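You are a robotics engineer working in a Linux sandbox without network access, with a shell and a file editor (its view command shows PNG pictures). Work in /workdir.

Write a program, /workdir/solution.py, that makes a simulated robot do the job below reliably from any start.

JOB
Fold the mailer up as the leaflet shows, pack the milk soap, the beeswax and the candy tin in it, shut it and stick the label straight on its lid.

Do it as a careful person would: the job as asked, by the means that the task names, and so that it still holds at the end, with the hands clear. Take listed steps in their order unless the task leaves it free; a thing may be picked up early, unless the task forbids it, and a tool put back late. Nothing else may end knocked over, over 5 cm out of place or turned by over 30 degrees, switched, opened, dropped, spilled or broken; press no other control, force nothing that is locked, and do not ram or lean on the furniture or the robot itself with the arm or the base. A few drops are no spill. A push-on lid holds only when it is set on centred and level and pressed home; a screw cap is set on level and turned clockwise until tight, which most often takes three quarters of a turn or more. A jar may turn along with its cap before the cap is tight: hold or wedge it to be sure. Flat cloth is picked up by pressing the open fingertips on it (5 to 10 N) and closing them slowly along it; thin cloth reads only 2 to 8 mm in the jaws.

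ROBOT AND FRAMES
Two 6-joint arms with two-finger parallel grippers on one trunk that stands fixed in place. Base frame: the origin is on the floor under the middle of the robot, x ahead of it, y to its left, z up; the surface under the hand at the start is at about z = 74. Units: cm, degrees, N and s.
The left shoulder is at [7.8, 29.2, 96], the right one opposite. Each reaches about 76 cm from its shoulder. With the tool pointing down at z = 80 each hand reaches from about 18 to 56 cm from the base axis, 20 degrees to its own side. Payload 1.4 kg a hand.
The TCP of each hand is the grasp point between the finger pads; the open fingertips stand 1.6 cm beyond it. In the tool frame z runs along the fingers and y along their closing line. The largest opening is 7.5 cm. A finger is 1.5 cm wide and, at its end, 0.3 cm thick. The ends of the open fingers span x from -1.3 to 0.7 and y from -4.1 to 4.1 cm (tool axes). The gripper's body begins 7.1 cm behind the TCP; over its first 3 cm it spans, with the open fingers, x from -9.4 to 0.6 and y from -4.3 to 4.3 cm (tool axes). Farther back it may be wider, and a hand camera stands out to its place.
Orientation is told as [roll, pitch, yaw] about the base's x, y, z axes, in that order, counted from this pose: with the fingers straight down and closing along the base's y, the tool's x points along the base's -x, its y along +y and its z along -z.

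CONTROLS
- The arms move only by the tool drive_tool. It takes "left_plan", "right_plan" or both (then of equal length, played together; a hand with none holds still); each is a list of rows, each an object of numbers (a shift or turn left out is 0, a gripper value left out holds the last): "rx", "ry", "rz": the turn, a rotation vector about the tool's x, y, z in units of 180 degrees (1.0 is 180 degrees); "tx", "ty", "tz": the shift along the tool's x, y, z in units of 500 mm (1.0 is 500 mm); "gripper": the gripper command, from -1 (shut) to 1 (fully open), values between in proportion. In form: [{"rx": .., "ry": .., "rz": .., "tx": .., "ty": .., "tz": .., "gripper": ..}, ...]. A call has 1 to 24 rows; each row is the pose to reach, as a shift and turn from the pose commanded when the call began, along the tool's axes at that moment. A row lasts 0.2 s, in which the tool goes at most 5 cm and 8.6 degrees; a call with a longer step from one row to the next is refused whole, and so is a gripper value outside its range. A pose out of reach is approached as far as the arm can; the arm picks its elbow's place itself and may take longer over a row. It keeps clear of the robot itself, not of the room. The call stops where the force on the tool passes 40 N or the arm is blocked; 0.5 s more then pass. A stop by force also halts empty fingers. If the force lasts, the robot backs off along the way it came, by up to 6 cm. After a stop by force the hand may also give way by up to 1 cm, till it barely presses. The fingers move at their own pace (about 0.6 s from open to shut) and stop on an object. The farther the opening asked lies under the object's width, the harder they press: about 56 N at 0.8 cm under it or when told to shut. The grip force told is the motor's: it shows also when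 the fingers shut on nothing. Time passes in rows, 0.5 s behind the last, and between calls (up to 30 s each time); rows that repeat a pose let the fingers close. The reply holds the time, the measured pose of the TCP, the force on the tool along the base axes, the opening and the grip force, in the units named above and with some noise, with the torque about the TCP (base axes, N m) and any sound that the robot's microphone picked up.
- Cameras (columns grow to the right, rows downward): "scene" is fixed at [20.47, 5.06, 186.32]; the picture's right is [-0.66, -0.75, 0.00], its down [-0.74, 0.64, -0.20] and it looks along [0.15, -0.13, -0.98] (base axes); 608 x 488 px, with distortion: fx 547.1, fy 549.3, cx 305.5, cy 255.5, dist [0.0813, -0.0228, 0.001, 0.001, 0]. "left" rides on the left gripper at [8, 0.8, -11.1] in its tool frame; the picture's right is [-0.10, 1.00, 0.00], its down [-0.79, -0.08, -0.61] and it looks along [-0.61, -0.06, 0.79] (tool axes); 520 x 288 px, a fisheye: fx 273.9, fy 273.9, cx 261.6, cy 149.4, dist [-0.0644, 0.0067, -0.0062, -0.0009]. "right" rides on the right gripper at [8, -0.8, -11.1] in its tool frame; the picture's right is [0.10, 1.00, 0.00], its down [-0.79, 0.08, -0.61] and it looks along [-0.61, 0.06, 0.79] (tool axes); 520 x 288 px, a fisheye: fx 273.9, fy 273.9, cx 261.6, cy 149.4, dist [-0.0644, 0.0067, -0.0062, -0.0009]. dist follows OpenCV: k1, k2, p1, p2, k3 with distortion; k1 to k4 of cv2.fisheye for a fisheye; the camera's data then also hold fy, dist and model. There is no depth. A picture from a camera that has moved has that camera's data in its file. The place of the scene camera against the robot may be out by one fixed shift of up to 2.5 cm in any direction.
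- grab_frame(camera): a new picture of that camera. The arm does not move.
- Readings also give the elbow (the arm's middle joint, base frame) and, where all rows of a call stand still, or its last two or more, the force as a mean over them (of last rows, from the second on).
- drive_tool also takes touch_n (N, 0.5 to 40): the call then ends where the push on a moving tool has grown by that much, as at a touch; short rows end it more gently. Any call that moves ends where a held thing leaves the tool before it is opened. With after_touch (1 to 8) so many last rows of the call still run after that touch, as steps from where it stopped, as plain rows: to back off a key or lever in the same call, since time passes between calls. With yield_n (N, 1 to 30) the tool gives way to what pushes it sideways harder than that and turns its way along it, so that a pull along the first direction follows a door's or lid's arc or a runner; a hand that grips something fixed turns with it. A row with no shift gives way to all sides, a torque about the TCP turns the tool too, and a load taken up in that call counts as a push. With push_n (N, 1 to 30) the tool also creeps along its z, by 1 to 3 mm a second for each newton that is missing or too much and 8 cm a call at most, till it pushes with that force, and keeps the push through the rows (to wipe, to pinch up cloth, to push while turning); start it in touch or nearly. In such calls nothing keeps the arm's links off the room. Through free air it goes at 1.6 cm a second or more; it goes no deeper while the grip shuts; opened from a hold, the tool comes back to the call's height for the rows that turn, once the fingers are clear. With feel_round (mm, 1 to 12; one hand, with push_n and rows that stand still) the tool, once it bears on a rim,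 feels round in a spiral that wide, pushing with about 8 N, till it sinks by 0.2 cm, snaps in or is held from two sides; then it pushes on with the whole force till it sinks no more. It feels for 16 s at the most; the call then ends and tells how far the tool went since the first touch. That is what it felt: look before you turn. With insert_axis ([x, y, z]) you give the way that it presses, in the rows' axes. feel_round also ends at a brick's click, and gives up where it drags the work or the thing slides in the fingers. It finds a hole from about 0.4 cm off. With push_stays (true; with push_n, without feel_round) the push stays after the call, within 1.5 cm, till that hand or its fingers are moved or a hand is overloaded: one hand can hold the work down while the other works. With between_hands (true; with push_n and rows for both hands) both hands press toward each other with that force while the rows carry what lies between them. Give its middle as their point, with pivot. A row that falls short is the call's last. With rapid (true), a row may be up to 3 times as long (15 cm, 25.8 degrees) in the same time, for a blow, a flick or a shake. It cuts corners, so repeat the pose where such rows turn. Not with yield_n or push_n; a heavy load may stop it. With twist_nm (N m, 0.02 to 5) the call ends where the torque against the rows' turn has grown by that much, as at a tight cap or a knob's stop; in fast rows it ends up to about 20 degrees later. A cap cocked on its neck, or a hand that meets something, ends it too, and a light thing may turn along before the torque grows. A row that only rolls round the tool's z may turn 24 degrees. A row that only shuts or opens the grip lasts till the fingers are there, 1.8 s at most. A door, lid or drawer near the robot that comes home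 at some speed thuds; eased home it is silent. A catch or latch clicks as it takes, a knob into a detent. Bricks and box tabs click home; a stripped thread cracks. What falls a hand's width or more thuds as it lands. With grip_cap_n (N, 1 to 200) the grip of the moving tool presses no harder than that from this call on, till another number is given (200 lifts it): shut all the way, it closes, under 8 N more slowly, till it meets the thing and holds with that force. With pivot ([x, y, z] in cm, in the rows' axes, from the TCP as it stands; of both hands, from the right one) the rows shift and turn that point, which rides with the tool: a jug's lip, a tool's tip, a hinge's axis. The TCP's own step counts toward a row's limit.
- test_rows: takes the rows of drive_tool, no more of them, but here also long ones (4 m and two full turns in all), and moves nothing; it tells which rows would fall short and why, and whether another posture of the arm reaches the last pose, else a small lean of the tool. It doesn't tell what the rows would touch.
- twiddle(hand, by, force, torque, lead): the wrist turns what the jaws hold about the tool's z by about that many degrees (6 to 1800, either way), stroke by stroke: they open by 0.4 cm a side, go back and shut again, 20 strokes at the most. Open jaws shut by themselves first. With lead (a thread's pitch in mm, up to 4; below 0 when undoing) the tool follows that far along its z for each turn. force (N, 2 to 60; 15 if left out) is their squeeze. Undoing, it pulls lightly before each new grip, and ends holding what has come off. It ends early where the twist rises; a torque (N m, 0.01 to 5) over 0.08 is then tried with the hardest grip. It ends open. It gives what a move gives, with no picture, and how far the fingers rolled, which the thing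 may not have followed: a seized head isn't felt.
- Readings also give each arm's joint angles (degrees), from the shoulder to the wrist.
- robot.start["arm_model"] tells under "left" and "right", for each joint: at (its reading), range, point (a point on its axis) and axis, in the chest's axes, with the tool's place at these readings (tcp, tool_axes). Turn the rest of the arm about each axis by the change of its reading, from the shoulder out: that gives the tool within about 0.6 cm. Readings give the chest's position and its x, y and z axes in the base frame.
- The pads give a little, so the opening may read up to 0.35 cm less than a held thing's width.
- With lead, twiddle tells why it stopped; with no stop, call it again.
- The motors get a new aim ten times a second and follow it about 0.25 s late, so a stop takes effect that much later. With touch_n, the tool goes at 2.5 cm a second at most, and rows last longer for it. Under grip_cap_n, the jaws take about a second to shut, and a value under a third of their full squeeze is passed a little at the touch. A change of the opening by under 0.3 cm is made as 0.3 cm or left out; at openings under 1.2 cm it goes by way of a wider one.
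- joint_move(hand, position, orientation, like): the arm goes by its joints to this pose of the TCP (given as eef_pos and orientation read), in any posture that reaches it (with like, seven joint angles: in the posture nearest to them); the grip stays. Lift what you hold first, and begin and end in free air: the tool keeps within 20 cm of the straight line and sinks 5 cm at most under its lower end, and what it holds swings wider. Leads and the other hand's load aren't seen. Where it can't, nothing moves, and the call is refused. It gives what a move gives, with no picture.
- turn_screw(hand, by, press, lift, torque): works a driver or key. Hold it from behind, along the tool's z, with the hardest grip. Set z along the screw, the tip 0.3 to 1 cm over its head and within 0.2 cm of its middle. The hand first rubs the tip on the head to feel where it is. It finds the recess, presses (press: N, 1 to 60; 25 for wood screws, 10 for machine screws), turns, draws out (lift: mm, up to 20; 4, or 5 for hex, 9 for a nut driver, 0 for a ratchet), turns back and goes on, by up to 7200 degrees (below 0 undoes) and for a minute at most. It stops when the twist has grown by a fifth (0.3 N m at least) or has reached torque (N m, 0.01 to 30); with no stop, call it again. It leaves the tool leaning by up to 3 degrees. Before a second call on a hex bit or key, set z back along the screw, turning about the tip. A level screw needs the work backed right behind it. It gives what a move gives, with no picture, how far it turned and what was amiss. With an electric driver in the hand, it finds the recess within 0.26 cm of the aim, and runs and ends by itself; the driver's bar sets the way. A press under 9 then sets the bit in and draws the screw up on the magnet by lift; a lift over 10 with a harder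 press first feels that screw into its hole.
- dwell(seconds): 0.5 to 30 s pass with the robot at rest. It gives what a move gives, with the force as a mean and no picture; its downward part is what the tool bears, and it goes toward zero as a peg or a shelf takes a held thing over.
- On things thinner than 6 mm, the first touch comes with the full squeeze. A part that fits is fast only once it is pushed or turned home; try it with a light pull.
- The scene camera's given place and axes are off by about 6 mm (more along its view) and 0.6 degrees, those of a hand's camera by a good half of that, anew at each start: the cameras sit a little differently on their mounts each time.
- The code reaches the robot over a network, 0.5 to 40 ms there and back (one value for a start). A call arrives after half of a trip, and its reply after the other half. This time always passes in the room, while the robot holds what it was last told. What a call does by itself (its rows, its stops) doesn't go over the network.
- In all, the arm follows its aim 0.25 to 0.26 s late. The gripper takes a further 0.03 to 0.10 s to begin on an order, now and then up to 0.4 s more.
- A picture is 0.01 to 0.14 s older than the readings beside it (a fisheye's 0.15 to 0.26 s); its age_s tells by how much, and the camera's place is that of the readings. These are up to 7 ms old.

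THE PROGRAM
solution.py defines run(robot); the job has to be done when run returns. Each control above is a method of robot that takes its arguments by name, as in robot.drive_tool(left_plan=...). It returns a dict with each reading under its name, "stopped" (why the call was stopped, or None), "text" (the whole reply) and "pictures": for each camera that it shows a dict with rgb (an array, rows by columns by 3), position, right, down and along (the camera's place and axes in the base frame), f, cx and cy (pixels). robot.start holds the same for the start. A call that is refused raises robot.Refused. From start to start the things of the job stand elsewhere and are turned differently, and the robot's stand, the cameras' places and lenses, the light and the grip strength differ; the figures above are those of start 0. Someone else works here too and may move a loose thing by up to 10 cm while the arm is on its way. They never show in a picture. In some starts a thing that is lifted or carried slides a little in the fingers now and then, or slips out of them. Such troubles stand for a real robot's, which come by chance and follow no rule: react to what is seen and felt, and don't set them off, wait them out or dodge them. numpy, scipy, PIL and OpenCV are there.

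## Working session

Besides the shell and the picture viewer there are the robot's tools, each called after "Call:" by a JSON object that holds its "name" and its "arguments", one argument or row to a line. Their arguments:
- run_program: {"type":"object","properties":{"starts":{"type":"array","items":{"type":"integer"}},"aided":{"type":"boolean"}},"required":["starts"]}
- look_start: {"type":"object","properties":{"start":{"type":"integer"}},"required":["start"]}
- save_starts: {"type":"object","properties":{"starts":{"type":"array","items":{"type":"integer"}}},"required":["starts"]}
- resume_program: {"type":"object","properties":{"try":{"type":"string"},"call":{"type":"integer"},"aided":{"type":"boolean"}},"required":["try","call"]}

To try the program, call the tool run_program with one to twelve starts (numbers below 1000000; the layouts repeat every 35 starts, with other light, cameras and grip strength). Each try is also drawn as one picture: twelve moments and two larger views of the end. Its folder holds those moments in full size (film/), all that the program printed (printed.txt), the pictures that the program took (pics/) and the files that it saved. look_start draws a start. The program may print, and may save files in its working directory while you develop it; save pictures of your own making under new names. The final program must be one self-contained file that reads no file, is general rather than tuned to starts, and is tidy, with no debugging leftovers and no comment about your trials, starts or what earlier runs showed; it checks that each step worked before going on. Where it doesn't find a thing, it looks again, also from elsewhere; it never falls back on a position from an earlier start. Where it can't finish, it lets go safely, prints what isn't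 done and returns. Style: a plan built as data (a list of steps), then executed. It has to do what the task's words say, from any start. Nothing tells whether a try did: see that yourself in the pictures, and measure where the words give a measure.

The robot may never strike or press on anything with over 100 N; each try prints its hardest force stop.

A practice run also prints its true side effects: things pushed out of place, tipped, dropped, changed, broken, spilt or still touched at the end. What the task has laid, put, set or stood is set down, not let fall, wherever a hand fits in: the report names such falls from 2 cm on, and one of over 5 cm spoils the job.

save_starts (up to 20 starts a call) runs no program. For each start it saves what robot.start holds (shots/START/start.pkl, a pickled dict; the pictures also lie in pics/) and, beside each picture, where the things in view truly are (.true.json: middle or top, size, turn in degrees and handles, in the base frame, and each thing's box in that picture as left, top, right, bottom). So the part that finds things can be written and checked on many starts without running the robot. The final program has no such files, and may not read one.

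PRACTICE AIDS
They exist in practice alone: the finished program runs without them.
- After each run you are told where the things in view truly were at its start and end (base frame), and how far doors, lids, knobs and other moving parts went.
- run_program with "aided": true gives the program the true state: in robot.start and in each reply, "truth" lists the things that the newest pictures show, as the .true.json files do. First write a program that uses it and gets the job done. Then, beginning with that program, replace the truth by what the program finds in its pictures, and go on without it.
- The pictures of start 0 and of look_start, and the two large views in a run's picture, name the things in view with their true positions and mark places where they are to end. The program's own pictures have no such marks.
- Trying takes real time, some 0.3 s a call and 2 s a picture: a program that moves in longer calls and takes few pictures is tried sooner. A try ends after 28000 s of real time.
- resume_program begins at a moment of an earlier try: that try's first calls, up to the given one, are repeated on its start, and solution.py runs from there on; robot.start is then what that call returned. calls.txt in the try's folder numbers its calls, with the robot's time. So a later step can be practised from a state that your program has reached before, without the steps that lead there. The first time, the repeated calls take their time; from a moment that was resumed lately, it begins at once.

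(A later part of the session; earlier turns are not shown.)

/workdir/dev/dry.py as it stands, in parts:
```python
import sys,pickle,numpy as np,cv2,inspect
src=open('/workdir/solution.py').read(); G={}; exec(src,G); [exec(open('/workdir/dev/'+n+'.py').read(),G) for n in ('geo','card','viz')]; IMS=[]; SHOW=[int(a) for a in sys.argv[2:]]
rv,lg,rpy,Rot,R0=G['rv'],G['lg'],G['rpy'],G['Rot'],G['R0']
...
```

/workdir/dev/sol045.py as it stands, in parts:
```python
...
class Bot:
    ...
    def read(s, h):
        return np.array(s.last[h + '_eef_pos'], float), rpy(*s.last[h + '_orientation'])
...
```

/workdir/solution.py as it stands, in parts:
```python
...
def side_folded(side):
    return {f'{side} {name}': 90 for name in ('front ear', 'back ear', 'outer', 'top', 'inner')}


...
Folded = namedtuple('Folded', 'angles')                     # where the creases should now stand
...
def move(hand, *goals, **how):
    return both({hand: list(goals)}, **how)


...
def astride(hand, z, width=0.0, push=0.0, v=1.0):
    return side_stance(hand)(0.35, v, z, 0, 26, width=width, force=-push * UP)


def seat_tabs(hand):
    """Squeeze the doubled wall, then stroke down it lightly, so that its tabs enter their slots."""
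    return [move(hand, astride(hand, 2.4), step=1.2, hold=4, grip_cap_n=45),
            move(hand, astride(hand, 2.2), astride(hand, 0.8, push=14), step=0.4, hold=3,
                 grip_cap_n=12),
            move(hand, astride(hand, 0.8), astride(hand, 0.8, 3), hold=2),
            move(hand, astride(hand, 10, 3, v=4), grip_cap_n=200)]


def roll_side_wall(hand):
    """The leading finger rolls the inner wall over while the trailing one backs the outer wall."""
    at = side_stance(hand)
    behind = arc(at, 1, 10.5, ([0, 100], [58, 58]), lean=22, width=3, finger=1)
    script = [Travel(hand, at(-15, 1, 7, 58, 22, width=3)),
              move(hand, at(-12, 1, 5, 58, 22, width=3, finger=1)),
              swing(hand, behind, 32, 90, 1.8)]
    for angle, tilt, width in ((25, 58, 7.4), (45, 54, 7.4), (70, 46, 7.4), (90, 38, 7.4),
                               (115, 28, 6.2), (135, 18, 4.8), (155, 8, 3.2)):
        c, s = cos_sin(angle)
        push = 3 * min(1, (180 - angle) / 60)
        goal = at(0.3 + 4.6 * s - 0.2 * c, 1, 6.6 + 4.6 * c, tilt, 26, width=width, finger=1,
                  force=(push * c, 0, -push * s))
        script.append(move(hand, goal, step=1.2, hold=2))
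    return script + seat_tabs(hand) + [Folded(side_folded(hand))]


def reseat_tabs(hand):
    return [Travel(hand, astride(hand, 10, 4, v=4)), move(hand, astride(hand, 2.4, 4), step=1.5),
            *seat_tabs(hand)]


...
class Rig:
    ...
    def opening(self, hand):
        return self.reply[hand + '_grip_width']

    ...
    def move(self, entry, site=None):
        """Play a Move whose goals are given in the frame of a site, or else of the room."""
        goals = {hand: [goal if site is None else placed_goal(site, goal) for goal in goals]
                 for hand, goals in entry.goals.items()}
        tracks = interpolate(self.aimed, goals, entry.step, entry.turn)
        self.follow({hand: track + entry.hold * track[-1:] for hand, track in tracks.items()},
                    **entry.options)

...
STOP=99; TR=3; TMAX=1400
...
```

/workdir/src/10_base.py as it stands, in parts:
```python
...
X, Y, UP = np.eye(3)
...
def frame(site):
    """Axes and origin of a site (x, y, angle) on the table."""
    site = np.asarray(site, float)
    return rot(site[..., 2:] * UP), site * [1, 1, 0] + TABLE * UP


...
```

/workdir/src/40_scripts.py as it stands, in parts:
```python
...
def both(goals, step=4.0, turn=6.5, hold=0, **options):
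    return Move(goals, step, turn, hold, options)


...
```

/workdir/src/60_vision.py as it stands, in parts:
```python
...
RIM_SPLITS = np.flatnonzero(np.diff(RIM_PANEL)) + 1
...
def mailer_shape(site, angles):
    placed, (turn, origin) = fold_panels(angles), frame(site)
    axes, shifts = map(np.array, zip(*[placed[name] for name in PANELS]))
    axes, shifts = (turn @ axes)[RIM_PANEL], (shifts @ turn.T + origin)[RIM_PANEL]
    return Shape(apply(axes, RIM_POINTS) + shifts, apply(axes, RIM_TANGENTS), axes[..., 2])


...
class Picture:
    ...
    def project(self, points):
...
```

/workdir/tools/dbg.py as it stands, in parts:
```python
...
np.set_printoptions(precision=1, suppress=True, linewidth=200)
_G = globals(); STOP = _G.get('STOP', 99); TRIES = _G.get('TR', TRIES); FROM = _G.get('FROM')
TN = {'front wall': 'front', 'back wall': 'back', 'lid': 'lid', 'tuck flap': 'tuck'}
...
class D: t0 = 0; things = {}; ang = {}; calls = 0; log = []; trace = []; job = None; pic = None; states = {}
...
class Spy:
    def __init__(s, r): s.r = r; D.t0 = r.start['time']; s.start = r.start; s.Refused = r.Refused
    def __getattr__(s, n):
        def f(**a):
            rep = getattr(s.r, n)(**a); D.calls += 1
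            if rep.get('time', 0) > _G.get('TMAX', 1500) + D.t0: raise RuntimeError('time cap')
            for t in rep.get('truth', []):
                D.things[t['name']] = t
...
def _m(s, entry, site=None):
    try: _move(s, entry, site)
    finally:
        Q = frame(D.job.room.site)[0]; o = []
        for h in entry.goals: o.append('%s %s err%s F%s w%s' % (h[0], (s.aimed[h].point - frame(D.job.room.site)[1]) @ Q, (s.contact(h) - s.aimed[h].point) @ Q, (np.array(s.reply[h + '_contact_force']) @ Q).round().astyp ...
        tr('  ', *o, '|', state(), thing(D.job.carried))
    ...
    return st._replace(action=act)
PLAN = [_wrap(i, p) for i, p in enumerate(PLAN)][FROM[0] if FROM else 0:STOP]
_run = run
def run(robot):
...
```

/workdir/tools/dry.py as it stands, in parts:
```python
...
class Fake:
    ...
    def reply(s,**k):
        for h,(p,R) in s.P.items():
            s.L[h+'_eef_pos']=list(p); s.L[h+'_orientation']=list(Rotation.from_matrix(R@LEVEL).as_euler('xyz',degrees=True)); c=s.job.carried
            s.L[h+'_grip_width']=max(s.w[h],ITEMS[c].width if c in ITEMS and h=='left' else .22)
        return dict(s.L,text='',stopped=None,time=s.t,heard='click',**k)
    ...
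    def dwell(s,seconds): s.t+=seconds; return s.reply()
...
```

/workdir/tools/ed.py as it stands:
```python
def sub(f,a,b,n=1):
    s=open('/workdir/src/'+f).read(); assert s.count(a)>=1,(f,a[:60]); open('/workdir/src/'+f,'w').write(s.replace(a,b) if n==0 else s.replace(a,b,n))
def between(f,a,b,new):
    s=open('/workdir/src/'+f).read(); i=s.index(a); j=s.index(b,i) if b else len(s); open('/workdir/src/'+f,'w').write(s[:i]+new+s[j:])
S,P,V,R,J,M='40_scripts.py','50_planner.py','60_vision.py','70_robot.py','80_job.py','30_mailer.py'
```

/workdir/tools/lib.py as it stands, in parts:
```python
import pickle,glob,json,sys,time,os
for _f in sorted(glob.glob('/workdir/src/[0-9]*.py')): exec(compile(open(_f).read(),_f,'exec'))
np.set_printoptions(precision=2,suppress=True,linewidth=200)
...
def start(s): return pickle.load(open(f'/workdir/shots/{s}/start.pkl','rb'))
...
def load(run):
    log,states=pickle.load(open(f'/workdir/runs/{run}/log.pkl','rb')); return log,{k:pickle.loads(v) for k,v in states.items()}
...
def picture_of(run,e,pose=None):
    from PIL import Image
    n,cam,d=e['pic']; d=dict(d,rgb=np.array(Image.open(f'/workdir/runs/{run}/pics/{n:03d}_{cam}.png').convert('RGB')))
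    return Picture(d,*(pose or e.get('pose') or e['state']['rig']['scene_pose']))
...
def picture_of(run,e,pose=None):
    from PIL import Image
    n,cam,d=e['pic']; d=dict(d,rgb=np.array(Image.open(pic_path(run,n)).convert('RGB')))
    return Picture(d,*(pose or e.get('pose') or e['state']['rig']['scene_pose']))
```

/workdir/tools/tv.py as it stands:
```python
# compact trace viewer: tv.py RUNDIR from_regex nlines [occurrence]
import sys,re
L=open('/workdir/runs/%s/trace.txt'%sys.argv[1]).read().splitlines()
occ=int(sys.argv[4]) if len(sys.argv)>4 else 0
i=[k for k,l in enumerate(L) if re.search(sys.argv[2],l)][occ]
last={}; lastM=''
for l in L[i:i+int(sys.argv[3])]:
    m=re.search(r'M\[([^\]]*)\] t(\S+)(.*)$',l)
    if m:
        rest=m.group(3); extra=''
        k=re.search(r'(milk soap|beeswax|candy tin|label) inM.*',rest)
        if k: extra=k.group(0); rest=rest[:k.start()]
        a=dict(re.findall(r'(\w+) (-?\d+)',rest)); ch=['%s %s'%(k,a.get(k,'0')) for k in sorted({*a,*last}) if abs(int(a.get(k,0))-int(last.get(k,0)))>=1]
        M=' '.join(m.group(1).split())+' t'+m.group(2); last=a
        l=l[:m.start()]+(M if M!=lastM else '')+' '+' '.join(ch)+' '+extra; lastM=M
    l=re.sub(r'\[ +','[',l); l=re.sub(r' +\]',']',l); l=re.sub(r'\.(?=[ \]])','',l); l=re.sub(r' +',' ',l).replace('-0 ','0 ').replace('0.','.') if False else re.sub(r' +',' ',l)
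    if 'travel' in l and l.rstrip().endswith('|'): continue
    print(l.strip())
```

```bash
cd /workdir && for s in 0 2 3 7 8 9 10; do echo "== $s"; python3 tools/tv.py 049_start$s "STEP 12" 17 | tail -n +8 | head -9 | cut -d' ' -f3- | cut -c1-150; done
```

```text
== 0
r [-1 -4.4 6.6] err[-0.2 -0.3 -0.6] F[1 -1 1] w7.42 | Ri 11 Ro 89 Rt 94
r [-1 -4.8 4.7] err[-0.1 -0.6 -0.4] F[-1 -2 4] w6.24 | Rfe 92 Ri 30 Rt 98
r [-1 -5.6 3.3] err[0 -0.3 -0.1] F[-1 0 2] w4.78 | Rfe 91 Ri 44
r [-1 -6.9 2.4] err[0.1 0.3 0.4] F[-2 0 2] w3.19 | Rfe 90 Ri 54
r [-1 -9 2.4] err[0 0.6 0.2] F[-1 -4 1] w2.21 | Rbe 89 Ri 65 Rt 97
r [-1 -9 0.8] err[-0.2 0.5 1.5] F[-3 -3 23] w2.26 | Ri 66 Rt 96
r [-1 -9 0.8] err[0.3 0.7 0.7] F[1 1 2] w2.95 | Rbe 90 Ri 64 Rt 97
r [-4 -9 10] err[-0.2 -0.3 0.1] F[0 -1 -1] w2.95 | Rfe 89 Ri 36 Ro 51 Rt 57
LOOK [43.7 3.8 -1] back 87 front 81 Ro 51 Rt 40 | d [0.6 -0 0]
== 2
r [-1 -4.4 6.6] err[-0.3 -0.2 -0.4] F[-1 -1 3] w7.4 | Rt 87 back 84
r [-1 -4.8 4.7] err[-0.2 -0.4 -0.5] F[-1 -1 3] w6.25 | Ri 36 Rt 90
r [-1 -5.6 3.3] err[-0.1 -0.2 -0.1] F[-1 0 1] w4.78 | Rfe 96 Ri 49 Rt 92
r [-1 -6.9 2.4] err[0 0.3 0.3] F[-2 1 2] w3.2 | Rfe 94 Ri 60 Rt 93 back 85
r [-1 -9 2.4] err[-0.1 0 0.2] F[0 -1 2] w0.85 | Rfe 90 Ri 111 Rt 69
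r [-1 -9 0.8] err[-0.3 -0.1 1.5] F[-1 -1 24] w0.85 |
r [-1 -9 0.8] err[-0 0.2 0.2] F[0 0 0] w2.98 | Rbe 89 Ri 95 Ro 89 Rt 73
r [-4 -9 10] err[0.1 -0 -0.1] F[1 0 -1] w2.98 | Rbe 86 Rfe 89 Ri 63 Ro 52 Rt 51 back 84
LOOK [40 9.9 5.2] back 85 front 80 Ro 56 Rt -8 | d [0.9 -1.4 0.2]
== 3
r [-1 -4.4 6.6] err[-0.2 -0 -0.2] F[-2 0 3] w7.46 | Ri 31 Rt 66
r [-1 -4.8 4.7] err[-0.2 -0.6 -0.7] F[-1 -1 3] w6.18 | Ri 65 Rt 68 front 91
r [-1 -5.6 3.3] err[-0.2 -0.5 -0.3] F[-1 -1 2] w4.79 | Ri 79 Rt 69
r [-1 -6.9 2.4] err[-0.1 0.2 0.2] F[-2 -1 2] w3.2 | Ri 87
r [-1 -9 2.4] err[-0.2 0 0] F[-1 -3 2] w0.85 | Rfe 90 Ri 111
r [-1 -9 0.8] err[-0.4 0.1 1.2] F[-1 -1 21] w0.85 |
r [-1 -9 0.8] err[0.2 0.2 0.4] F[0 0 2] w2.98 | Rbe 89 Ri 105 Ro 89 Rt 63
r [-4 -9 10] err[-0 0.1 -0] F[2 2 0] w2.97 | Rbe 86 Rfe 89 Ri 64 Ro 51 Rt 39
travel r [21.6 -45.6 99] | front 92
== 7
r [-1 -4.4 6.6] err[-0.2 -0.2 -0.4] F[-1 0 2] w7.42 | Ri 12 Rt 89
r [-1 -4.8 4.7] err[-0.2 -0.5 -0.5] F[-1 -1 2] w6.24 | Ri 38 Rt 92
r [-1 -5.6 3.3] err[-0.1 -0.2 -0.2] F[-2 -2 3] w4.77 | Ri 52 Rt 93 back 85
r [-1 -6.9 2.4] err[0 0.3 0.2] F[-1 0 2] w3.2 | Ri 61 Rt 94
r [-1 -9 2.4] err[-0 0.2 0.2] F[0 -1 2] w0.86 | 42.6 6.8 0 t0 Rfe 90 Ri 111 Rt 69
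r [-1 -9 0.8] err[-0.3 0.2 1.5] F[-2 -2 24] w0.86 |
r [-1 -9 0.8] err[-0 0.1 -0.1] F[0 0 1] w3.01 | Rbe 89 Ri 95 Ro 89 Rt 76
r [-4 -9 10] err[-0.2 0 -0.4] F[2 1 -1] w3.01 | Rbe 84 Rfe 89 Ri 62 Ro 51 Rt 52
LOOK [42.2 5.9 -0.3] back 85 front 77 Ro 53 Rt 27 | d [-0.4 -0.9 -0.3]
== 8
r [-1 -4.4 6.6] err[-0.2 -0.2 -0.4] F[0 -1 2] w7.41 | Rbe 89 Ri 11 Ro 88 Rt 91
r [-1 -4.8 4.7] err[-0.1 -0.4 -0.3] F[-2 0 3] w6.23 | Rbe 90 Rfe 97 Ri 29 Ro 90 Rt 97
r [-1 -5.6 3.3] err[-0.1 -0.3 0] F[-1 0 3] w4.76 | Rfe 94 Ri 42 Rt 98
r [-1 -6.9 2.4] err[0.1 0.3 0.4] F[-3 -2 2] w3.22 | Rfe 93 Ri 54
r [-1 -9 2.4] err[-0 0.6 0.2] F[-2 -4 0] w2.21 | Rbe 89 Rfe 90 Ri 66 Ro 89 Rt 96
r [-1 -9 0.8] err[-0.3 0.6 1.3] F[-4 -3 21] w2.25 | Ri 68 Rt 95
r [-1 -9 0.8] err[0.3 0.7 0.9] F[-1 0 2] w3.06 | Ri 62 Rt 97
r [-4 -9 10] err[0.2 0.2 -0.2] F[1 -1 0] w2.97 | Rfe 89 Ri 37 Ro 51 Rt 56 back 83
LOOK [42.1 7.9 5.4] back 84 front 83 Ro 50 Rt 89 | d [0.3 -0.1 0.4]
== 9
r [-1 -4.4 6.6] err[-0.2 -0.2 -0.5] F[-2 -1 2] w7.4 | Rbe 89 Ri 12 Ro 88 Rt 91
r [-1 -4.8 4.7] err[-0.2 -0.5 -0.4] F[-1 -1 2] w6.21 | Rbe 90 Ri 35 Rt 92
r [-1 -5.6 3.3] err[-0.1 -0.3 -0.1] F[-2 0 2] w4.77 | Rfe 90 Ri 48 Rt 93 back 85
r [-1 -6.9 2.4] err[0 0.3 0.3] F[-2 -1 2] w3.19 | Ri 58 Ro 89 Rt 94
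r [-1 -9 2.4] err[-0.1 0.5 0.2] F[-1 -4 1] w2.0 | Rbe 89 Ri 76 Rt 89
r [-1 -9 0.8] err[-0.4 0.6 1.2] F[-4 -3 22] w2.02 | Ri 77 Rt 88
r [-1 -9 0.8] err[0.2 0.6 0.7] F[0 0 2] w3.02 | Ri 72 Rt 90
r [-4 -9 10] err[-0.1 0 -0.1] F[-1 -1 -1] w3.02 | Rbe 85 Rfe 89 Ri 42 Ro 51 Rt 53 back 84
LOOK [42.3 7.9 4.9] back 85 front 77 Ro 48 Rt 89 | d [0.1 -0.7 0.9]
== 10
r [-1 -4.4 6.6] err[-0.1 -0.2 -0.2] F[0 -2 3] w7.4 | Ri 32 Rt 70
r [-1 -4.8 4.7] err[-0.2 -0.7 -0.5] F[-1 0 2] w6.2 | Ri 57 Rt 76 back 83
r [-1 -5.6 3.3] err[-0.1 -0.4 -0.1] F[-1 0 2] w4.76 | Ri 66 Rt 81
r [-1 -6.9 2.4] err[0 0.1 0.3] F[-1 1 2] w3.16 | Rbe 89 Rfe 90 Ri 71 Ro 89 Rt 85
r [-1 -9 2.4] err[-0.1 0 0.3] F[-2 -3 4] w0.84 | Rbe 90 Ri 110 Ro 90 Rt 70
HEARD click, click
r [-1 -9 0.8] err[-0.3 -0 1.2] F[-3 -1 20] w0.92 | Ri 100 Rt 80 back 86
r [-1 -9 0.8] err[0.2 0.1 0.6] F[0 -1 1] w3.0 | Rt 79 back 88
r [-4 -9 10] err[-0.1 -0.2 -0.3] F[1 2 -2] w3.0 |
```

```bash
cd /workdir && ls runs/049_start11 | head; sed -n 215,221p runs/049_start11/calls.txt | cut -c1-300
```

```text
calls.txt
film
film.png
log.pkl
pics
printed.txt
solution.py
trace.txt
215 473.2 s drive_tool
216 474.6 s drive_tool
217 476.3 s drive_tool
218 478.5 s drive_tool
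219 481.0 s drive_tool
220 482.2 s drive_tool
221 486.7 s drive_tool
```

```bash
cd /workdir && cat > tools/build.py <<'E'
# build.py -> final;  build.py "STOP=3; TR=2" [from RUN:STEP[:occ] ...] -> debug (snapshot picked by robot time)
import glob,sys,pickle,base64,zlib,re,os
s=''.join(open(f).read() for f in sorted(glob.glob('/workdir/src/[0-9]*.py'))).rstrip()+'\n'
a=sys.argv[1:]
if a:
    s+='\n\n'+a[0]+'\n'
    if 'from' in a:
        S=[]
        for r in a[a.index('from')+1:]:
            r=r.split(':'); states=pickle.load(open(f'/workdir/runs/{r[0]}/log.pkl','rb'))[1]
            key=sorted(k for k in states if k[0]==int(r[1]))[int(r[2]) if len(r)>2 else 0]
            t=[float(l.split()[1]) for l in open(f'/workdir/runs/{r[0]}/calls.txt') if l.split()[0]==str(key[1])]
            S.append((t[0],key[0],states[key])); print('resume',r[0],'call',key[1],'t',t)
        s+='import pickle,base64,zlib\nFROMS=pickle.loads(zlib.decompress(base64.b64decode(%r)))\n'%base64.b64encode(zlib.compress(pickle.dumps(S))).decode()
    s+=open('/workdir/tools/dbg.py').read()
    if os.path.exists('/workdir/tools/exp.py'): s+=open('/workdir/tools/exp.py').read(); print('WITH exp.py')
open('/workdir/solution.py','w').write(s); compile(s,'s','exec'); print(len(s.splitlines()),'lines')
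E
python3 - <<'E'
s=open('/workdir/tools/dbg.py').read()
s=s.replace("FROM = _G.get('FROM')","FROM = None")
s=s.replace("def __init__(s, r): s.r = r; D.t0 = r.start['time']; s.start = r.start; s.Refused = r.Refused",
"""def __init__(s, r):
        global FROM, PLAN
        s.r = r; s.start = r.start; s.Refused = r.Refused
        if 'FROMS' in _G:
            s.start = r.dwell(seconds=0.5); t, i, S = min(FROMS, key=lambda f: abs(f[0] + 0.8 - s.start['time'])); FROM = i, pickle.loads(S); FROM[1]['calls'] += 1
        D.t0 = s.start['time']; PLAN = PLAN[FROM[0] if FROM else 0:STOP]""")
s=s.replace("[FROM[0] if FROM else 0:STOP]\n_run","\n_run")
s=s.replace("'%s %s err%s F%s w%s' % (","'%s %s err%s F%s w%s g%.0f' % (").replace(".round().astype(int), s.opening(h)))",".round().astype(int), s.opening(h), s.reply[h + '_gripper_force']))")
open('/workdir/tools/dbg.py','w').write(s)
exec(open('/workdir/tools/ed.py').read())
between(S,"def seat_tabs(hand):","def roll_side_wall",'''def seat_tabs(hand):
    """Stroke down the doubled wall with a light pinch, so that its tabs enter their slots."""
    return [move(hand, astride(hand, 1.2, 2), astride(hand, 3.6, 2), step=1.5, hold=1),
            move(hand, astride(hand, 3.6), hold=6, grip_cap_n=9),
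            move(hand, astride(hand, 3.2, push=10), astride(hand, 1.4, push=12), step=0.4, hold=2)]


def leave_wall(hand):
    return [move(hand, astride(hand, 1.4), astride(hand, 1.4, 3), hold=2),
            move(hand, astride(hand, 10, 3, v=4), grip_cap_n=200)]


''')
sub(S,"    return script + seat_tabs(hand) + [Folded(side_folded(hand))]","""    squeeze = [move(hand, astride(hand, 1.2, 4), step=0.8), move(hand, astride(hand, 1.2), hold=4)]
    return script + squeeze + 2 * seat_tabs(hand) + leave_wall(hand) + [Folded(side_folded(hand))]""")
sub(S,"            *seat_tabs(hand)]","            *seat_tabs(hand), *leave_wall(hand)]")
E
python3 tools/build.py "STOP=13; TR=1" from 049_start11:12 049_start0:12 049_start3:12
```

```text
resume 049_start11 call 206 t [455.3]
resume 049_start0 call 234 t [520.5]
resume 049_start3 call 252 t [568.5]
2326 lines
```

Call:
{"name": "resume_program", "arguments": {
  "try": "049_start11",
  "call": 206,
  "aided": true
}}

```text
start 11: the program ran to its end; ended at 502 s after 24 calls; force stops 0; side effects: order box front is still touched; picture: runs/050_start11/film.png
truly, at the start (base frame, cm): mailer middle [38.1, -0.4, 74.1], turned -25.0 degrees; milk soap middle [50.8, 43.5, 75.0], turned 15.0 degrees; mailer inside top [38.2, 0.0, 74.3], turned -25.0 degrees; beeswax middle [40.6, 36.6, 74.8], turned -156.0 degrees; candy tin middle [65.2, 24.5, 74.9], turned 124.0 degrees; label middle [32.4, -33.7, 81.5], turned -91.0 degrees; label feeder middle [36.2, -33.8, 77.7], turned -91.0 degrees; mailer left lid wing middle [36.1, 20.1, 74.1], turned to 0.0 degrees (shut 90.0, open 0.0); mailer tuck flap middle [49.2, 23.1, 74.1], turned to -0.0 degrees (shut 90.0, open 0.0); mailer lid middle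 [45.6, 15.6, 74.1], turned to -0.0 degrees (shut 90.0, open 0.0); mailer left back ear middle [31.4, 12.5, 74.1], turned to 0.0 degrees (shut 90.0, open 0.0); mailer back wall middle [41.9, 7.7, 74.1], turned to -0.0 degrees (shut 90.0, open 0.0); mailer right lid wing middle [55.2, 11.0, 74.1], turned to 0.0 degrees (shut 90.0, open 0.0); mailer left wall top middle [23.5, 6.6, 74.1], turned to -0.0 degrees (shut 90.0, open 0.0); mailer left outer wall middle [26.7, 5.0, 74.1], turned to -0.0 degrees (shut 90.0, open 0.0); mailer left inner wall middle [20.3, 8.1, 74.1], turned to -0.0 degrees (shut 90.0, open 0.0)
truly, at the end (base frame, cm): mailer middle [39.6, 12.9, 74.2], turned -84.0 degrees; milk soap middle [50.8, 43.5, 75.0], turned 15.0 degrees; mailer inside top [40.0, 12.9, 74.3], turned -84.0 degrees; beeswax middle [40.2, 47.5, 74.8], turned -153.0 degrees; candy tin middle [59.1, 47.5, 74.9], turned 141.0 degrees; label middle [32.4, -33.7, 81.5], turned -91.0 degrees; mailer front wall middle [34.0, 12.3, 77.4], turned to 90.0 degrees (shut 90.0, open 0.0); mailer left front ear middle [32.5, 23.7, 77.3], turned to -8.0 degrees (shut 90.0, open 0.0); mailer left outer wall middle [38.4, 25.4, 74.2], turned to 0.1 degrees (shut 90.0, open 0.0); mailer back wall middle [45.4, 13.4, 77.4], turned to 87.9 degrees (shut 90.0, open 0.0); mailer left wall top middle [38.1, 29.0, 74.2], turned to -0.0 degrees (shut 90.0, open 0.0); mailer left back ear middle [44.8, 24.9, 77.2], turned to -12.7 degrees (shut 90.0, open 0.0); mailer lid middle [45.6, 13.5, 86.1], turned to 1.1 degrees (shut 90.0, open 0.0); mailer right front ear middle [37.4, 3.6, 77.3], turned to 89.5 degrees (shut 90.0, open 0.0); mailer left lid wing middle [44.6, 24.0, 86.2], turned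 to 0.1 degrees (shut 90.0, open 0.0); mailer right inner wall middle [40.5, 4.3, 77.6], turned to 99.0 degrees (shut 90.0, open 0.0)
truly, parts that move: mailer left lid wing turns from 90 (shut) to 0 (open) degrees: 0 at the start, 0 to 0.1 on the way, 0.1 at the end; mailer tuck flap turns from 90 (shut) to 0 (open) degrees: -0 at the start, -1.3 to 3.2 on the way, -1.3 at the end; mailer lid turns from 90 (shut) to 0 (open) degrees: -0 at the start, -6.5 to 9.9 on the way, 1.1 at the end; mailer left back ear turns from 90 (shut) to 0 (open) degrees: 0 at the start, -27.9 to 0 on the way, -12.7 at the end; mailer back wall turns from 90 (shut) to 0 (open) degrees: -0 at the start, -0 to 147.1 on the way, 87.9 at the end; mailer right lid wing turns from 90 (shut) to 0 (open) degrees: 0 at the start, 0 to 14.5 on the way, 1.3 at the end; mailer left wall top turns from 90 (shut) to 0 (open) degrees: -0 at the start, -0 to -0 on the way, -0 at the end; mailer left outer wall turns from 90 (shut) to 0 (open) degrees: -0 at the start, -0 to 0.3 on the way, 0.1 at the end
The mailer is folded, packed, shut and labelled.
 502 #230 END M[39.6 12.9  6. ] t0 back 88 front 90 Lbe -13 Lfe -8 Rbe 90 Rfe 90 Ri 99 Ro 90 Rt 80
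```

Call:
{"name": "resume_program", "arguments": {
  "try": "049_start0",
  "call": 234,
  "aided": true
}}

```text
start 0: the program ran to its end; ended at 565 s after 24 calls; force stops 0; side effects: order box front is still touched; picture: runs/051_start0/film.png
truly, at the start (base frame, cm): mailer middle [33.0, 0.0, 74.1], turned -77.0 degrees; milk soap middle [46.2, 25.9, 75.0], turned 151.0 degrees; mailer inside top [33.3, 0.1, 74.3], turned -77.0 degrees; beeswax middle [61.9, 18.4, 74.8], turned 33.0 degrees; candy tin middle [34.1, 38.8, 74.9], turned -42.0 degrees; label middle [40.0, -45.0, 81.5], turned -114.0 degrees; mailer front wall middle [24.3, -2.0, 74.1], turned to 0.0 degrees (shut 90.0, open 0.0); mailer right front ear middle [27.0, -13.2, 74.1], turned to -0.0 degrees (shut 90.0, open 0.0); mailer right outer wall middle [35.8, -12.2, 74.1], turned to -0.0 degrees (shut 90.0, open 0.0); mailer right wall top middle [36.6, -15.7, 74.1], turned to 0.0 degrees (shut 90.0, open 0.0); mailer left front ear middle [21.8, 9.2, 74.1], turned to -0.0 degrees (shut 90.0, open 0.0); mailer left inner wall middle [28.5, 19.2, 74.1], turned to 0.0 degrees (shut 90.0, open 0.0); mailer left wall top middle [29.3, 15.8, 74.1], turned to 0.0 degrees (shut 90.0, open 0.0); mailer left outer wall middle [30.1, 12.3, 74.1], turned to -0.0 degrees (shut 90.0, open 0.0); mailer back wall middle [41.6, 2.0, 74.1], turned to -0.0 degrees (shut 90.0, open 0.0); mailer right inner wall middle [37.4, -19.2, 74.1], turned to 0.0 degrees (shut 90.0, open 0.0)
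truly, at the end (base frame, cm): mailer middle [43.1, 3.8, 74.2], turned -90.0 degrees; milk soap middle [45.0, 50.0, 75.0], turned -153.0 degrees; mailer inside top [43.5, 3.8, 74.3], turned -90.0 degrees; beeswax middle [54.3, 45.9, 74.8], turned 18.0 degrees; candy tin middle [34.1, 38.8, 74.9], turned -42.0 degrees; label middle [40.0, -45.0, 81.5], turned -114.0 degrees; mailer front wall middle [37.4, 3.8, 77.4], turned to 90.2 degrees (shut 90.0, open 0.0); mailer left front ear middle [37.1, 15.3, 77.3], turned to -9.7 degrees (shut 90.0, open 0.0); mailer left outer wall middle [43.2, 16.4, 74.2], turned to 0.1 degrees (shut 90.0, open 0.0); mailer back wall middle [48.8, 3.7, 77.4], turned to 88.0 degrees (shut 90.0, open 0.0); mailer left wall top middle [43.2, 20.0, 74.2], turned to -0.0 degrees (shut 90.0, open 0.0); mailer left back ear middle [49.5, 15.2, 77.2], turned to -13.8 degrees (shut 90.0, open 0.0); mailer right front ear middle [39.9, -5.2, 77.3], turned to 89.7 degrees (shut 90.0, open 0.0); mailer lid middle [49.0, 3.7, 86.1], turned to 1.2 degrees (shut 90.0, open 0.0); mailer right inner wall middle [43.0, -4.9, 77.5], turned to 97.4 degrees (shut 90.0, open 0.0); mailer left lid wing middle [49.1, 14.3, 86.2], turned to 0.1 degrees (shut 90.0, open 0.0)
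truly, parts that move: mailer front wall turns from 90 (shut) to 0 (open) degrees: 0 at the start, 0 to 145.2 on the way, 90.2 at the end; mailer right front ear turns from 90 (shut) to 0 (open) degrees: -0 at the start, -24 to 167.4 on the way, 89.7 at the end; mailer right outer wall turns from 90 (shut) to 0 (open) degrees: -0 at the start, -0.1 to 90.4 on the way, 89.6 at the end; mailer right wall top turns from 90 (shut) to 0 (open) degrees: 0 at the start, 0 to 97.9 on the way, 81.9 at the end; mailer left front ear turns from 90 (shut) to 0 (open) degrees: -0 at the start, -24 to -0 on the way, -9.7 at the end; mailer left inner wall turns from 90 (shut) to 0 (open) degrees: 0 at the start, 0 to 0 on the way, -0 at the end; mailer left wall top turns from 90 (shut) to 0 (open) degrees: 0 at the start, 0 to 0 on the way, -0 at the end; mailer left outer wall turns from 90 (shut) to 0 (open) degrees: -0 at the start, -0 to 0.5 on the way, 0.1 at the end
The mailer is folded, packed, shut and labelled.
 565 #258 END M[43.1  3.8  0. ] t0 back 88 front 90 Lbe -14 Lfe -10 Rbe 90 Rfe 90 Ri 97 Ro 90 Rt 82
```

```bash
cd /workdir; ls -d runs/05*; ls -la --time-style=full-iso runs/05*/trace.txt
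```

```text
runs/050_start11
runs/051_start0
-rw-r--r-- 1 agent agent 3588 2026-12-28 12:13:13.577251149 +0000 runs/050_start11/trace.txt
-rw-r--r-- 1 agent agent 3637 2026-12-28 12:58:01.858414724 +0000 runs/051_start0/trace.txt
```

```bash
cd /workdir
python3 tools/tv.py 050_start11 "STEP 12" 26 | tail -n +11 | cut -d' ' -f3- | cut -c1-150; echo; python3 tools/tv.py 051_start0 "STEP 12" 26 | tail -n +11 | cut -d' ' -f3- | cut -c1-150
```

```text
r [-1 -6.9 2.4] err[0.1 0.4 0.4] F[-2 0 1] w3.18 g0 | Rbe 90 Rfe 90 Ri 61 Ro 89 Rt 92
r [-1 -9 1.2] err[0.3 1.1 0.6] F[-2 -1 2] w4.11 g0 | Rbe 89 Rfe 89 Ri 60
r [-1 -9 1.2] err[0.3 0.2 0.7] F[-2 -3 4] w0.85 g60 | 39.6 12.9 6 t0 Rbe 90 Rfe 90 Ri 111 Ro 90 Rt 69
r [-1 -9 3.6] err[0 0.5 0] F[3 4 -2] w2.04 g1 | Rbe 89 Rfe 89 Ri 92 Ro 89 Rt 72
r [-1 -9 3.6] err[0.1 0.2 0.1] F[2 1 1] w1.29 g8 | Rbe 90 Rfe 90 Ri 102 Ro 90 Rt 71
r [-1 -9 1.4] err[-0.6 -0 -1.1] F[0 -1 9] w0.93 g12 | Ri 109
r [-1 -9 3.6] err[0.1 0 0.1] F[0 0 0] w2.04 g0 | Ri 104 Rt 75
r [-1 -9 3.6] err[0 0 0.2] F[0 0 0] w0.93 g13 | Ri 105 Rt 76
HEARD click, click
r [-1 -9 1.4] err[-0.1 0.1 1] F[-2 -2 16] w0.96 g12 | Ri 100 Rt 80 back 88
r [-1 -9 1.4] err[-0.2 -0 -0.1] F[1 0 0] w3.0 g0 | Ri 99
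r [-4 -9 10] err[-0 -0 -0.3] F[2 1 0] w3.0 g0 |
LOOK [40 12.7 5.8] back 89 front 84 Ro 92 Rt 96 | d [0.4 -0.2 -0.2]
END

r [-1 -6.9 2.4] err[0.1 0.3 0.4] F[-2 -1 1] w3.19 g0 | Rfe 90 Ri 54
r [-1 -9 1.2] err[0.4 1 0.6] F[-1 -1 2] w4.1 g0 |
r [-1 -9 1.2] err[0.4 0 0.6] F[-1 -1 2] w0.84 g56 | 43.1 3.8 0 t0 Ri 111 Ro 90 Rt 69
r [-1 -9 3.6] err[0.1 0.1 -0] F[0 2 -2] w2.04 g0 | Ri 93 Ro 89 Rt 74
r [-1 -9 3.6] err[0.1 0.2 0] F[1 1 0] w1.49 g6 | Ri 96 Ro 90 Rt 75
r [-1 -9 1.4] err[-0.6 -0.2 -1] F[0 0 10] w0.89 g19 | Ri 110 Rt 70
r [-1 -9 3.6] err[0.1 -0.1 0.1] F[0 1 -2] w2.04 g0 | Ri 102 Rt 77
r [-1 -9 3.6] err[-0.1 0 0.1] F[-1 -1 0] w0.94 g12 | Ri 101 Rt 79
HEARD click, click
r [-1 -9 1.4] err[-0.1 -0.1 0.5] F[-1 -1 14] w0.94 g9 | Ri 98 Rt 82 back 88
r [-1 -9 1.4] err[-0.2 -0.3 -0.2] F[-1 0 1] w3.05 g0 | Ri 97
r [-4 -9 10] err[-0.1 -0.1 -0.2] F[1 0 -1] w3.05 g0 |
LOOK [43.7 3.8 -0.9] back 89 front 82 Ro 89 Rt 103 | d [0.6 -0 -0.9]
END
```

```bash
cd /workdir && cat tools/lib.py && for s in 0 1 2 3 4 7 8 9 10 11; do echo "== $s"; grep -E "STEP|LOOK" runs/049_start$s/trace.txt | awk '/STEP/{st=$4} /LOOK/{sub(/.*\| d /,""); sub(/ M\[.*/,""); gsub(/ +/," "); printf "%s:%s ", st, $0}' | sed 's/\[ /[/g; s/ \]/]/g; s/0\././g' | cut -c1-520; echo; done
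```

```text
import pickle,glob,json,sys,time,os
for _f in sorted(glob.glob('/workdir/src/[0-9]*.py')): exec(compile(open(_f).read(),_f,'exec'))
np.set_printoptions(precision=2,suppress=True,linewidth=200)
EDGE=dict(enumerate([20.5,15,26.5,30,18,15.5,20.5,19.5,25.5,15.5,17.5,20.5,29,21,19,15.5,34.5,16,19.5,30.5,25,30,25.5,20.5,28.5,14.5,35.5,19.5,18.5,31,30,29.5,29.5,14,25]))
RIGHT=dict(enumerate([-70,-70,-57,-66,-65,-60,-62,-66,-61,-72,-60,-66,-54,-56,-65,-63,-55,-62,-57,-61,-57,-71,-62,-60,-75,-72,-65,-60,-63,-76,-76,-75,-58,-55,-60]))
def truth(s):
    T={}
    for c in ['scene','left','right']:
        for t in json.load(open(f'/workdir/shots/{s}/pics/000_{c}.true.json'))['things']: T[t['name']]=t
    return T
def start(s): return pickle.load(open(f'/workdir/shots/{s}/start.pkl','rb'))
def tsite(t,d=90): return np.array([*t['centre'][:2],wrap(t['yaw']+d)])
def troom(s):
    r=Room(); d=start(s)['pictures']['scene']; P=Picture(d,*camera_pose(d)); find_table(P,r); find_leaflet(P,r,tsite(truth(s)['mailer'])); r.label=tsite(truth(s)['label']); return r
def reading(L,h):
    axes=Rotation.from_euler('xyz',L[h+'_orientation'],degrees=True).as_matrix()@LEVEL; return np.array(L[h+'_eef_pos'])+1.6*axes[:,2],axes
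def seat(arm,h,s):
    S=start(s); tip,axes=reading(S,h); p,R=camera_pose(S['pictures'][h]); arm.seat,arm.seat_axes=(p-tip)@axes,axes.T@R
ERR=np.array([1,1.3,1.3,2.8,1,2.8,.8,.4,.4,.3,.6,.4,.2,.4,.3,.2,.1])
def randerr(r,seed):
    g=np.random.default_rng(seed)
    for h in HANDS: r.arms[h].error=g.normal(size=17)*ERR*(1 if h=='right' else .6); r.arms[h].error[10]-=.5
    return r
def scene(s):
    d=start(s)['pictures']['scene']; P=Picture(d,*camera_pose(d)); r=Room(); find_table(P,r); P.keep_to_table(r)
    site,pose,n=seat_scene_camera(P,find_blank(P)[0]); P=Picture(d,*pose); find_table(P,r); find_leaflet(P,r,site); P.keep_to_table(r); T=tsite(truth(s)['mailer'])
    def tog(t):
        p=(np.r_[t[:2],74]-frame(T)[1])@frame(T)[0]; return np.r_[at_site(site,p[None])[0,:2],t[2]+wrap(site[2]-T[2])]
    return P,r,site,tog
def load(run):
    log,states=pickle.load(open(f'/workdir/runs/{run}/log.pkl','rb')); return log,{k:pickle.loads(v) for k,v in states.items()}
def room_of(S):
    r=Room(); vars(r).update(S['room'])
    if r.site is not None: r.place_mailer(r.site,r.angles)
    for h,a in r.arms.items(): a.error,a.seat,a.seat_axes=S['arms'][h]
    return r
def picture_of(run,e,pose=None):
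    from PIL import Image
    n,cam,d=e['pic']; d=dict(d,rgb=np.array(Image.open(f'/workdir/runs/{run}/pics/{n:03d}_{cam}.png').convert('RGB')))
    return Picture(d,*(pose or e.get('pose') or e['state']['rig']['scene_pose']))
def ghull(r,h,g): a=r.arms[h]; return a.hull(a.posture(a.joints(g)[0]),g.width)
def pic_path(run,call):
    calls=[int(l.split()[0]) for l in open(f'/workdir/runs/{run}/calls.txt') if 'grab_frame' in l]
    files=sorted((f for f in glob.glob(f'/workdir/runs/{run}/pics/*.png') if '/000_' not in f),key=lambda f:int(os.path.basename(f).split('_')[0]))
    return files[calls.index(call)-len(calls)]
def picture_of(run,e,pose=None):
    from PIL import Image
    n,cam,d=e['pic']; d=dict(d,rgb=np.array(Image.open(pic_path(run,n)).convert('RGB')))
    return Picture(d,*(pose or e.get('pose') or e['state']['rig']['scene_pose']))
== 0
1:[.6 .1 -.4] 1:[.6 .1 -.4] 2:[.6 .1 -.3] 2:[.6 .1 -.4] 2:[.7 . -.8] 3:[.7 . -.8] 3:[.7 . -.8] 4:[.7 .1 -.7] 5:[.6 . -.5] 6:[.6 -.1 -.3] 7:[.6 .1 -.7] 8:[.9 -. -1.] 9:[.6 . -.] 9:[.6 . -.] 9:[.6 -. -.] 10:[.6 -. -.1] 11:[.6 -. -.] 12:[.6 -. .] 12:[.6 -. .] 12:[2.1 -.2 .7] 12:[.7 -. -.3] 10:[.7 -.1 -.4] 10:[.7 -.1 -.4] 10:[.7 -.1 -.4] 11:[.6 . -.7] 11:[.6 -. -.8] 11:[.6 . -.2] 11:[.6 -. -.1] 11:[.7 .1 -.3] 

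== 1
1:[-.2 -. -.] 1:[-.2 -. -.] 2:[-.2 -. -.] 2:[-.2 -. -.] 2:[-.2 -. .1] 2:[-.2 -.1 .5] 3:[-.2 -.1 .5] 3:[-.2 -.1 .5] 4:[-.2 . .4] 5:[-.2 -. .4] 6:[-.2 . .7] 7:[-.3 -.1 .8] 8:[-.3 -.1 .6] 8:[-.3 -.1 -.8] 9:[-.3 . .3] 9:[-.3 . .2] 9:[-.2 -.1 .4] 10:[-.2 . .4] 11:[-.2 -.1 .4] 12:[-.3 -. .] 10:[.3 -. 1.9] 12:[.1 -.1 .9] 12:[-.2 -. .4] 10:[-.2 -.1 .3] 11:[-.2 . .3] 12:[-.1 -.1 -.2] 

== 2
1:[.9 -1.5 -.1] 1:[.9 -1.5 -.1] 2:[.9 -1.5 -.1] 2:[.9 -1.5 -.1] 2:[.9 -1.5 .5] 3:[.9 -1.5 .5] 3:[.9 -1.5 .5] 4:[.9 -1.5 .5] 5:[.9 -1.4 .5] 6:[.9 -1.6 .7] 7:[.9 -1.7 1.] 8:[1.3 -1.5 -1.] 9:[.9 -1.5 .4] 9:[.9 -1.5 -.] 9:[.9 -1.5 -.1] 10:[.9 -1.5 -.1] 11:[.9 -1.5 -.1] 11:[.9 -1.5 -.1] 11:[.9 -1.4 .1] 12:[.9 -1.4 .2] 12:[.9 -1.4 .1] 12:[.9 -1.4 .2] 12:[.9 -1.5 .8] 10:[.9 -1.4 -.1] 12:[.9 -1.4 .8] 

== 3
1:[.2 -.2 -.1] 1:[.2 -.2 -.1] 2:[.2 -.3 -.1] 2:[.2 -.2 -.1] 2:[.2 -.2 -.1] 2:[.3 -.2 -.7] 2:[.3 -.3 -.4] 2:[.3 -.3 -.4] 3:[.3 -.3 -.4] 3:[.3 -.3 -.4] 4:[.3 -.2 -.4] 5:[.3 -.1 -.4] 6:[.3 -.4 .1] 7:[.3 -.2 -.6] 8:[.9 -.2 -2.5] 9:[.3 -.2 -.4] 10:[.3 -.3 -.5] 11:[.3 -.3 -.4] 12:[.4 -.2 -.4] 12:[.4 -.3 .3] 10:[.4 -.2 -.3] 12:[.3 -.2 -.4] 12:[.4 -.2 .] 10:[.3 -.2 -.3] 12:[.4 -.2 -.3] 

== 4
1:[1.3 .5 -.4] 1:[1.3 .5 -.4] 2:[1.3 .5 -.4] 2:[1.3 .5 -.4] 2:[1.4 .5 -.5] 2:[1.4 .5 -.7] 3:[1.4 .5 -.7] 3:[1.4 .5 -.7] 4:[1.4 .5 -.7] 5:[1.3 .5 -.7] 6:[1.3 .5 -.6] 7:[1.4 .5 -.6] 8:[1.4 .4 .1] 9:[1.4 .4 -.6] 10:[1.4 .5 -.7] 11:[1.4 .4 -.7] 12:[1.4 .4 -.6] 12:[1.4 .4 -.5] 12:[1.4 .5 -.] 12:[1.4 .4 -.] 12:[1.4 .5 -.4] 

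== 7
1:[-.5 -.7 -.2] 1:[-.5 -.7 -.2] 2:[-.5 -.7 -.2] 2:[-.4 -.8 -.5] 3:[-.4 -.8 -.5] 3:[-.4 -.8 -.5] 4:[-.5 -.8 -.4] 5:[-.5 -.8 -.4] 6:[-.6 -.5 -.6] 7:[-.6 -.8 -.6] 8:[-.1 -.7 -1.8] 9:[-.5 -.8 -.4] 10:[-.4 -.8 -.5] 11:[-.4 -.8 -.5] 12:[-.4 -.9 -.3] 12:[-.5 -.8 .1] 12:[-.5 -.9 -.3] 12:[-.5 -.9 -.4] 

== 8
1:[.2 -. .5] 1:[.2 -. .5] 2:[.2 -. .6] 2:[.2 -. .5] 2:[.2 -. .6] 2:[.3 -.1 .9] 3:[.3 -.1 .9] 3:[.3 -.1 .9] 4:[.2 -.2 .2] 5:[.3 -.1 .] 6:[.2 -.4 .9] 7:[.3 -.1 .] 8:[.3 -.2 -.6] 9:[.2 -.1 .7] 9:[.2 -.1 .4] 9:[.2 -.1 .3] 10:[.2 -.1 .2] 11:[.3 -.1 .3] 12:[.3 -.1 .4] 12:[.2 -. .1] 10:[.3 . .6] 12:[.3 -.2 .3] 12:[.2 -. .8] 10:[.2 -. .8] 11:[.2 -.1 .8] 11:[.2 -.1 .8] 11:[.3 -.1 .8] 11:[.2 -.2 .] 11:[.2 -.1 -.] 

== 9
1:[.4 -.7 .9] 1:[.4 -.7 .9] 2:[.3 -.7 .9] 2:[.4 -.7 .9] 2:[.4 -.7 .9] 2:[.1 -.8 .7] 2:[. -.8 .1] 3:[. -.8 .1] 3:[. -.8 .1] 4:[.1 -.7 .2] 5:[. -.8 .2] 6:[.1 -.8 .2] 7:[-. -.8 .2] 8:[.4 -.6 -1.1] 9:[.1 -.7 .8] 10:[.1 -.7 .7] 11:[.1 -.7 .8] 12:[.1 -.7 .9] 12:[.1 -.7 .8] 10:[.1 -.7 .2] 12:[.1 -.6 .3] 12:[.1 -.6 .1] 12:[.1 -.7 .8] 

== 10
1:[.6 -.2 .8] 1:[.6 -.2 .8] 2:[.6 -.2 .8] 2:[.6 -.2 .8] 2:[.6 -.2 .8] 2:[.6 -.2 .2] 2:[.6 -.2 .8] 3:[.6 -.2 .8] 3:[.6 -.2 .8] 4:[.7 -.2 .8] 5:[.6 -.2 .1] 6:[.6 -.2 .1] 7:[.6 -.2 .] 8:[.8 -.2 -.1] 9:[.6 -.3 .5] 9:[.6 -.2 .8] 9:[.5 -.3 .] 10:[.6 -.3 -.] 11:[.5 -.2 -.3] 11:[.6 -.3 .5] 11:[.5 -.2 .9] 11:[.6 -.2 .3] 11:[.5 -.2 .6] 12:[.5 -.2 .6] 13:[.5 -.2 .1] 13:[.5 -.2 .1] 14:[.7 -.1 .1] 15:[.6 -.1 .6] 17:[.6 -.1 -.2] 18:[.7 -.2 -.1] 18:[.6 . .2] 18:[.8 -.5 -.2] 18:[.6 -. -.3] 

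== 11
1:[.5 .1 -.2] 1:[.5 .1 -.2] 2:[.5 .1 -.1] 2:[.5 . .4] 3:[.5 . .4] 3:[.5 . .4] 4:[.5 .1 .4] 5:[.4 .1 .5] 6:[.4 . .4] 7:[.4 .1 .3] 8:[.4 .1 .3] 8:[.4 .1 .6] 9:[.4 . .6] 10:[.4 . .6] 11:[.4 . .5] 12:[.4 . .5] 12:[.4 . .5] 12:[.4 . .3] 12:[.4 . -.3] 12:[.3 . .2] 
```

```bash
cd /workdir && cat > tools/showlook.py <<'E'
# showlook.py RUN:kind:index|#call ... -> dev/v.jpg crops with the estimated outline (left raw)
exec(open('/workdir/tools/lib.py').read())
out=[]
for a in sys.argv[1:]:
    run,call=a.split('#'); log,_=load(run); e=[e for e in log if e['pic'] and e['pic'][0]==int(call)][-1]; P=picture_of(run,e); S=e['state']['room']
    im=P.lens['rgb'].copy(); c=P.project(frame(S['site'])[1]+frame(S['site'])[0]@[3,0,5]).astype(int); K=2; R=105
    M=np.array([[K,0,K*(R-c[0])],[0,K,K*(R-c[1])]],float); im=cv2.warpAffine(im,M,(2*K*R,2*K*R),flags=cv2.INTER_CUBIC); im2=im.copy()
    for pts in np.split(P.project(mailer_shape(S['site'],S['angles']).points),RIM_SPLITS): cv2.polylines(im2,[np.round(pts*K+M[:,2]).astype(np.int32)],True,(0,0,255),1)
    out.append(np.r_[im,im2])
cv2.imwrite('/workdir/dev/v.jpg',np.concatenate(out,1)[...,::-1],[1,85])
E
grep -h "LOOK" runs/049_start0/trace.txt | sed -n 13p | cut -c1-120;  grep -h "LOOK" runs/049_start2/trace.txt | sed -n 13p | cut -c1-120; grep -h "LOOK" runs/049_start1/trace.txt | sed -n 15,17p | cut -c1-220
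```

```text
 427 #192  LOOK [44.   3.8 -1. ] back 70 front 81 Rbe 85 | d [ 0.6  0.  -0. ] M[43.4  3.8 -1. ] t0 back 70 front 91 Lbe 
 417 #190  LOOK [40.1  9.7  5.4] back 69 front 80 Rbe 86 | d [ 0.9 -1.5  0.4] M[39.2 11.2  5. ] t0 back 69 front 91 Lbe 
 482 #216  LOOK [39.8  8.4  6.3] back 75 front 79 Rbe 31 Rfe 85 | d [-0.3  0.   0.3] M[40.1  8.4  6. ] t0 back 75 front 89 Lbe -12 Lfe -9 Rbe 32 Rfe 93
 495 #224  LOOK [39.8  8.4  6.2] back 75 front 79 Rbe 29 Rfe 85 | d [-0.3  0.   0.2] M[40.1  8.4  6. ] t0 back 75 front 85 Lbe -12 Lfe -9 Rbe 32 Rfe 93
 540 #242  LOOK [39.7  8.4  6.4] back 75 front 78 Rbe 31 Rfe 85 | d [-0.2 -0.1  0.4] M[39.9  8.5  6. ] t0 back 74 front 90 Lbe -12 Lfe -9 Rbe 32 Rfe 96
```

```bash
cd /workdir && python3 tools/showlook.py 049_start0#192 049_start2#190 049_start1#216
```

```text
(no output)
```

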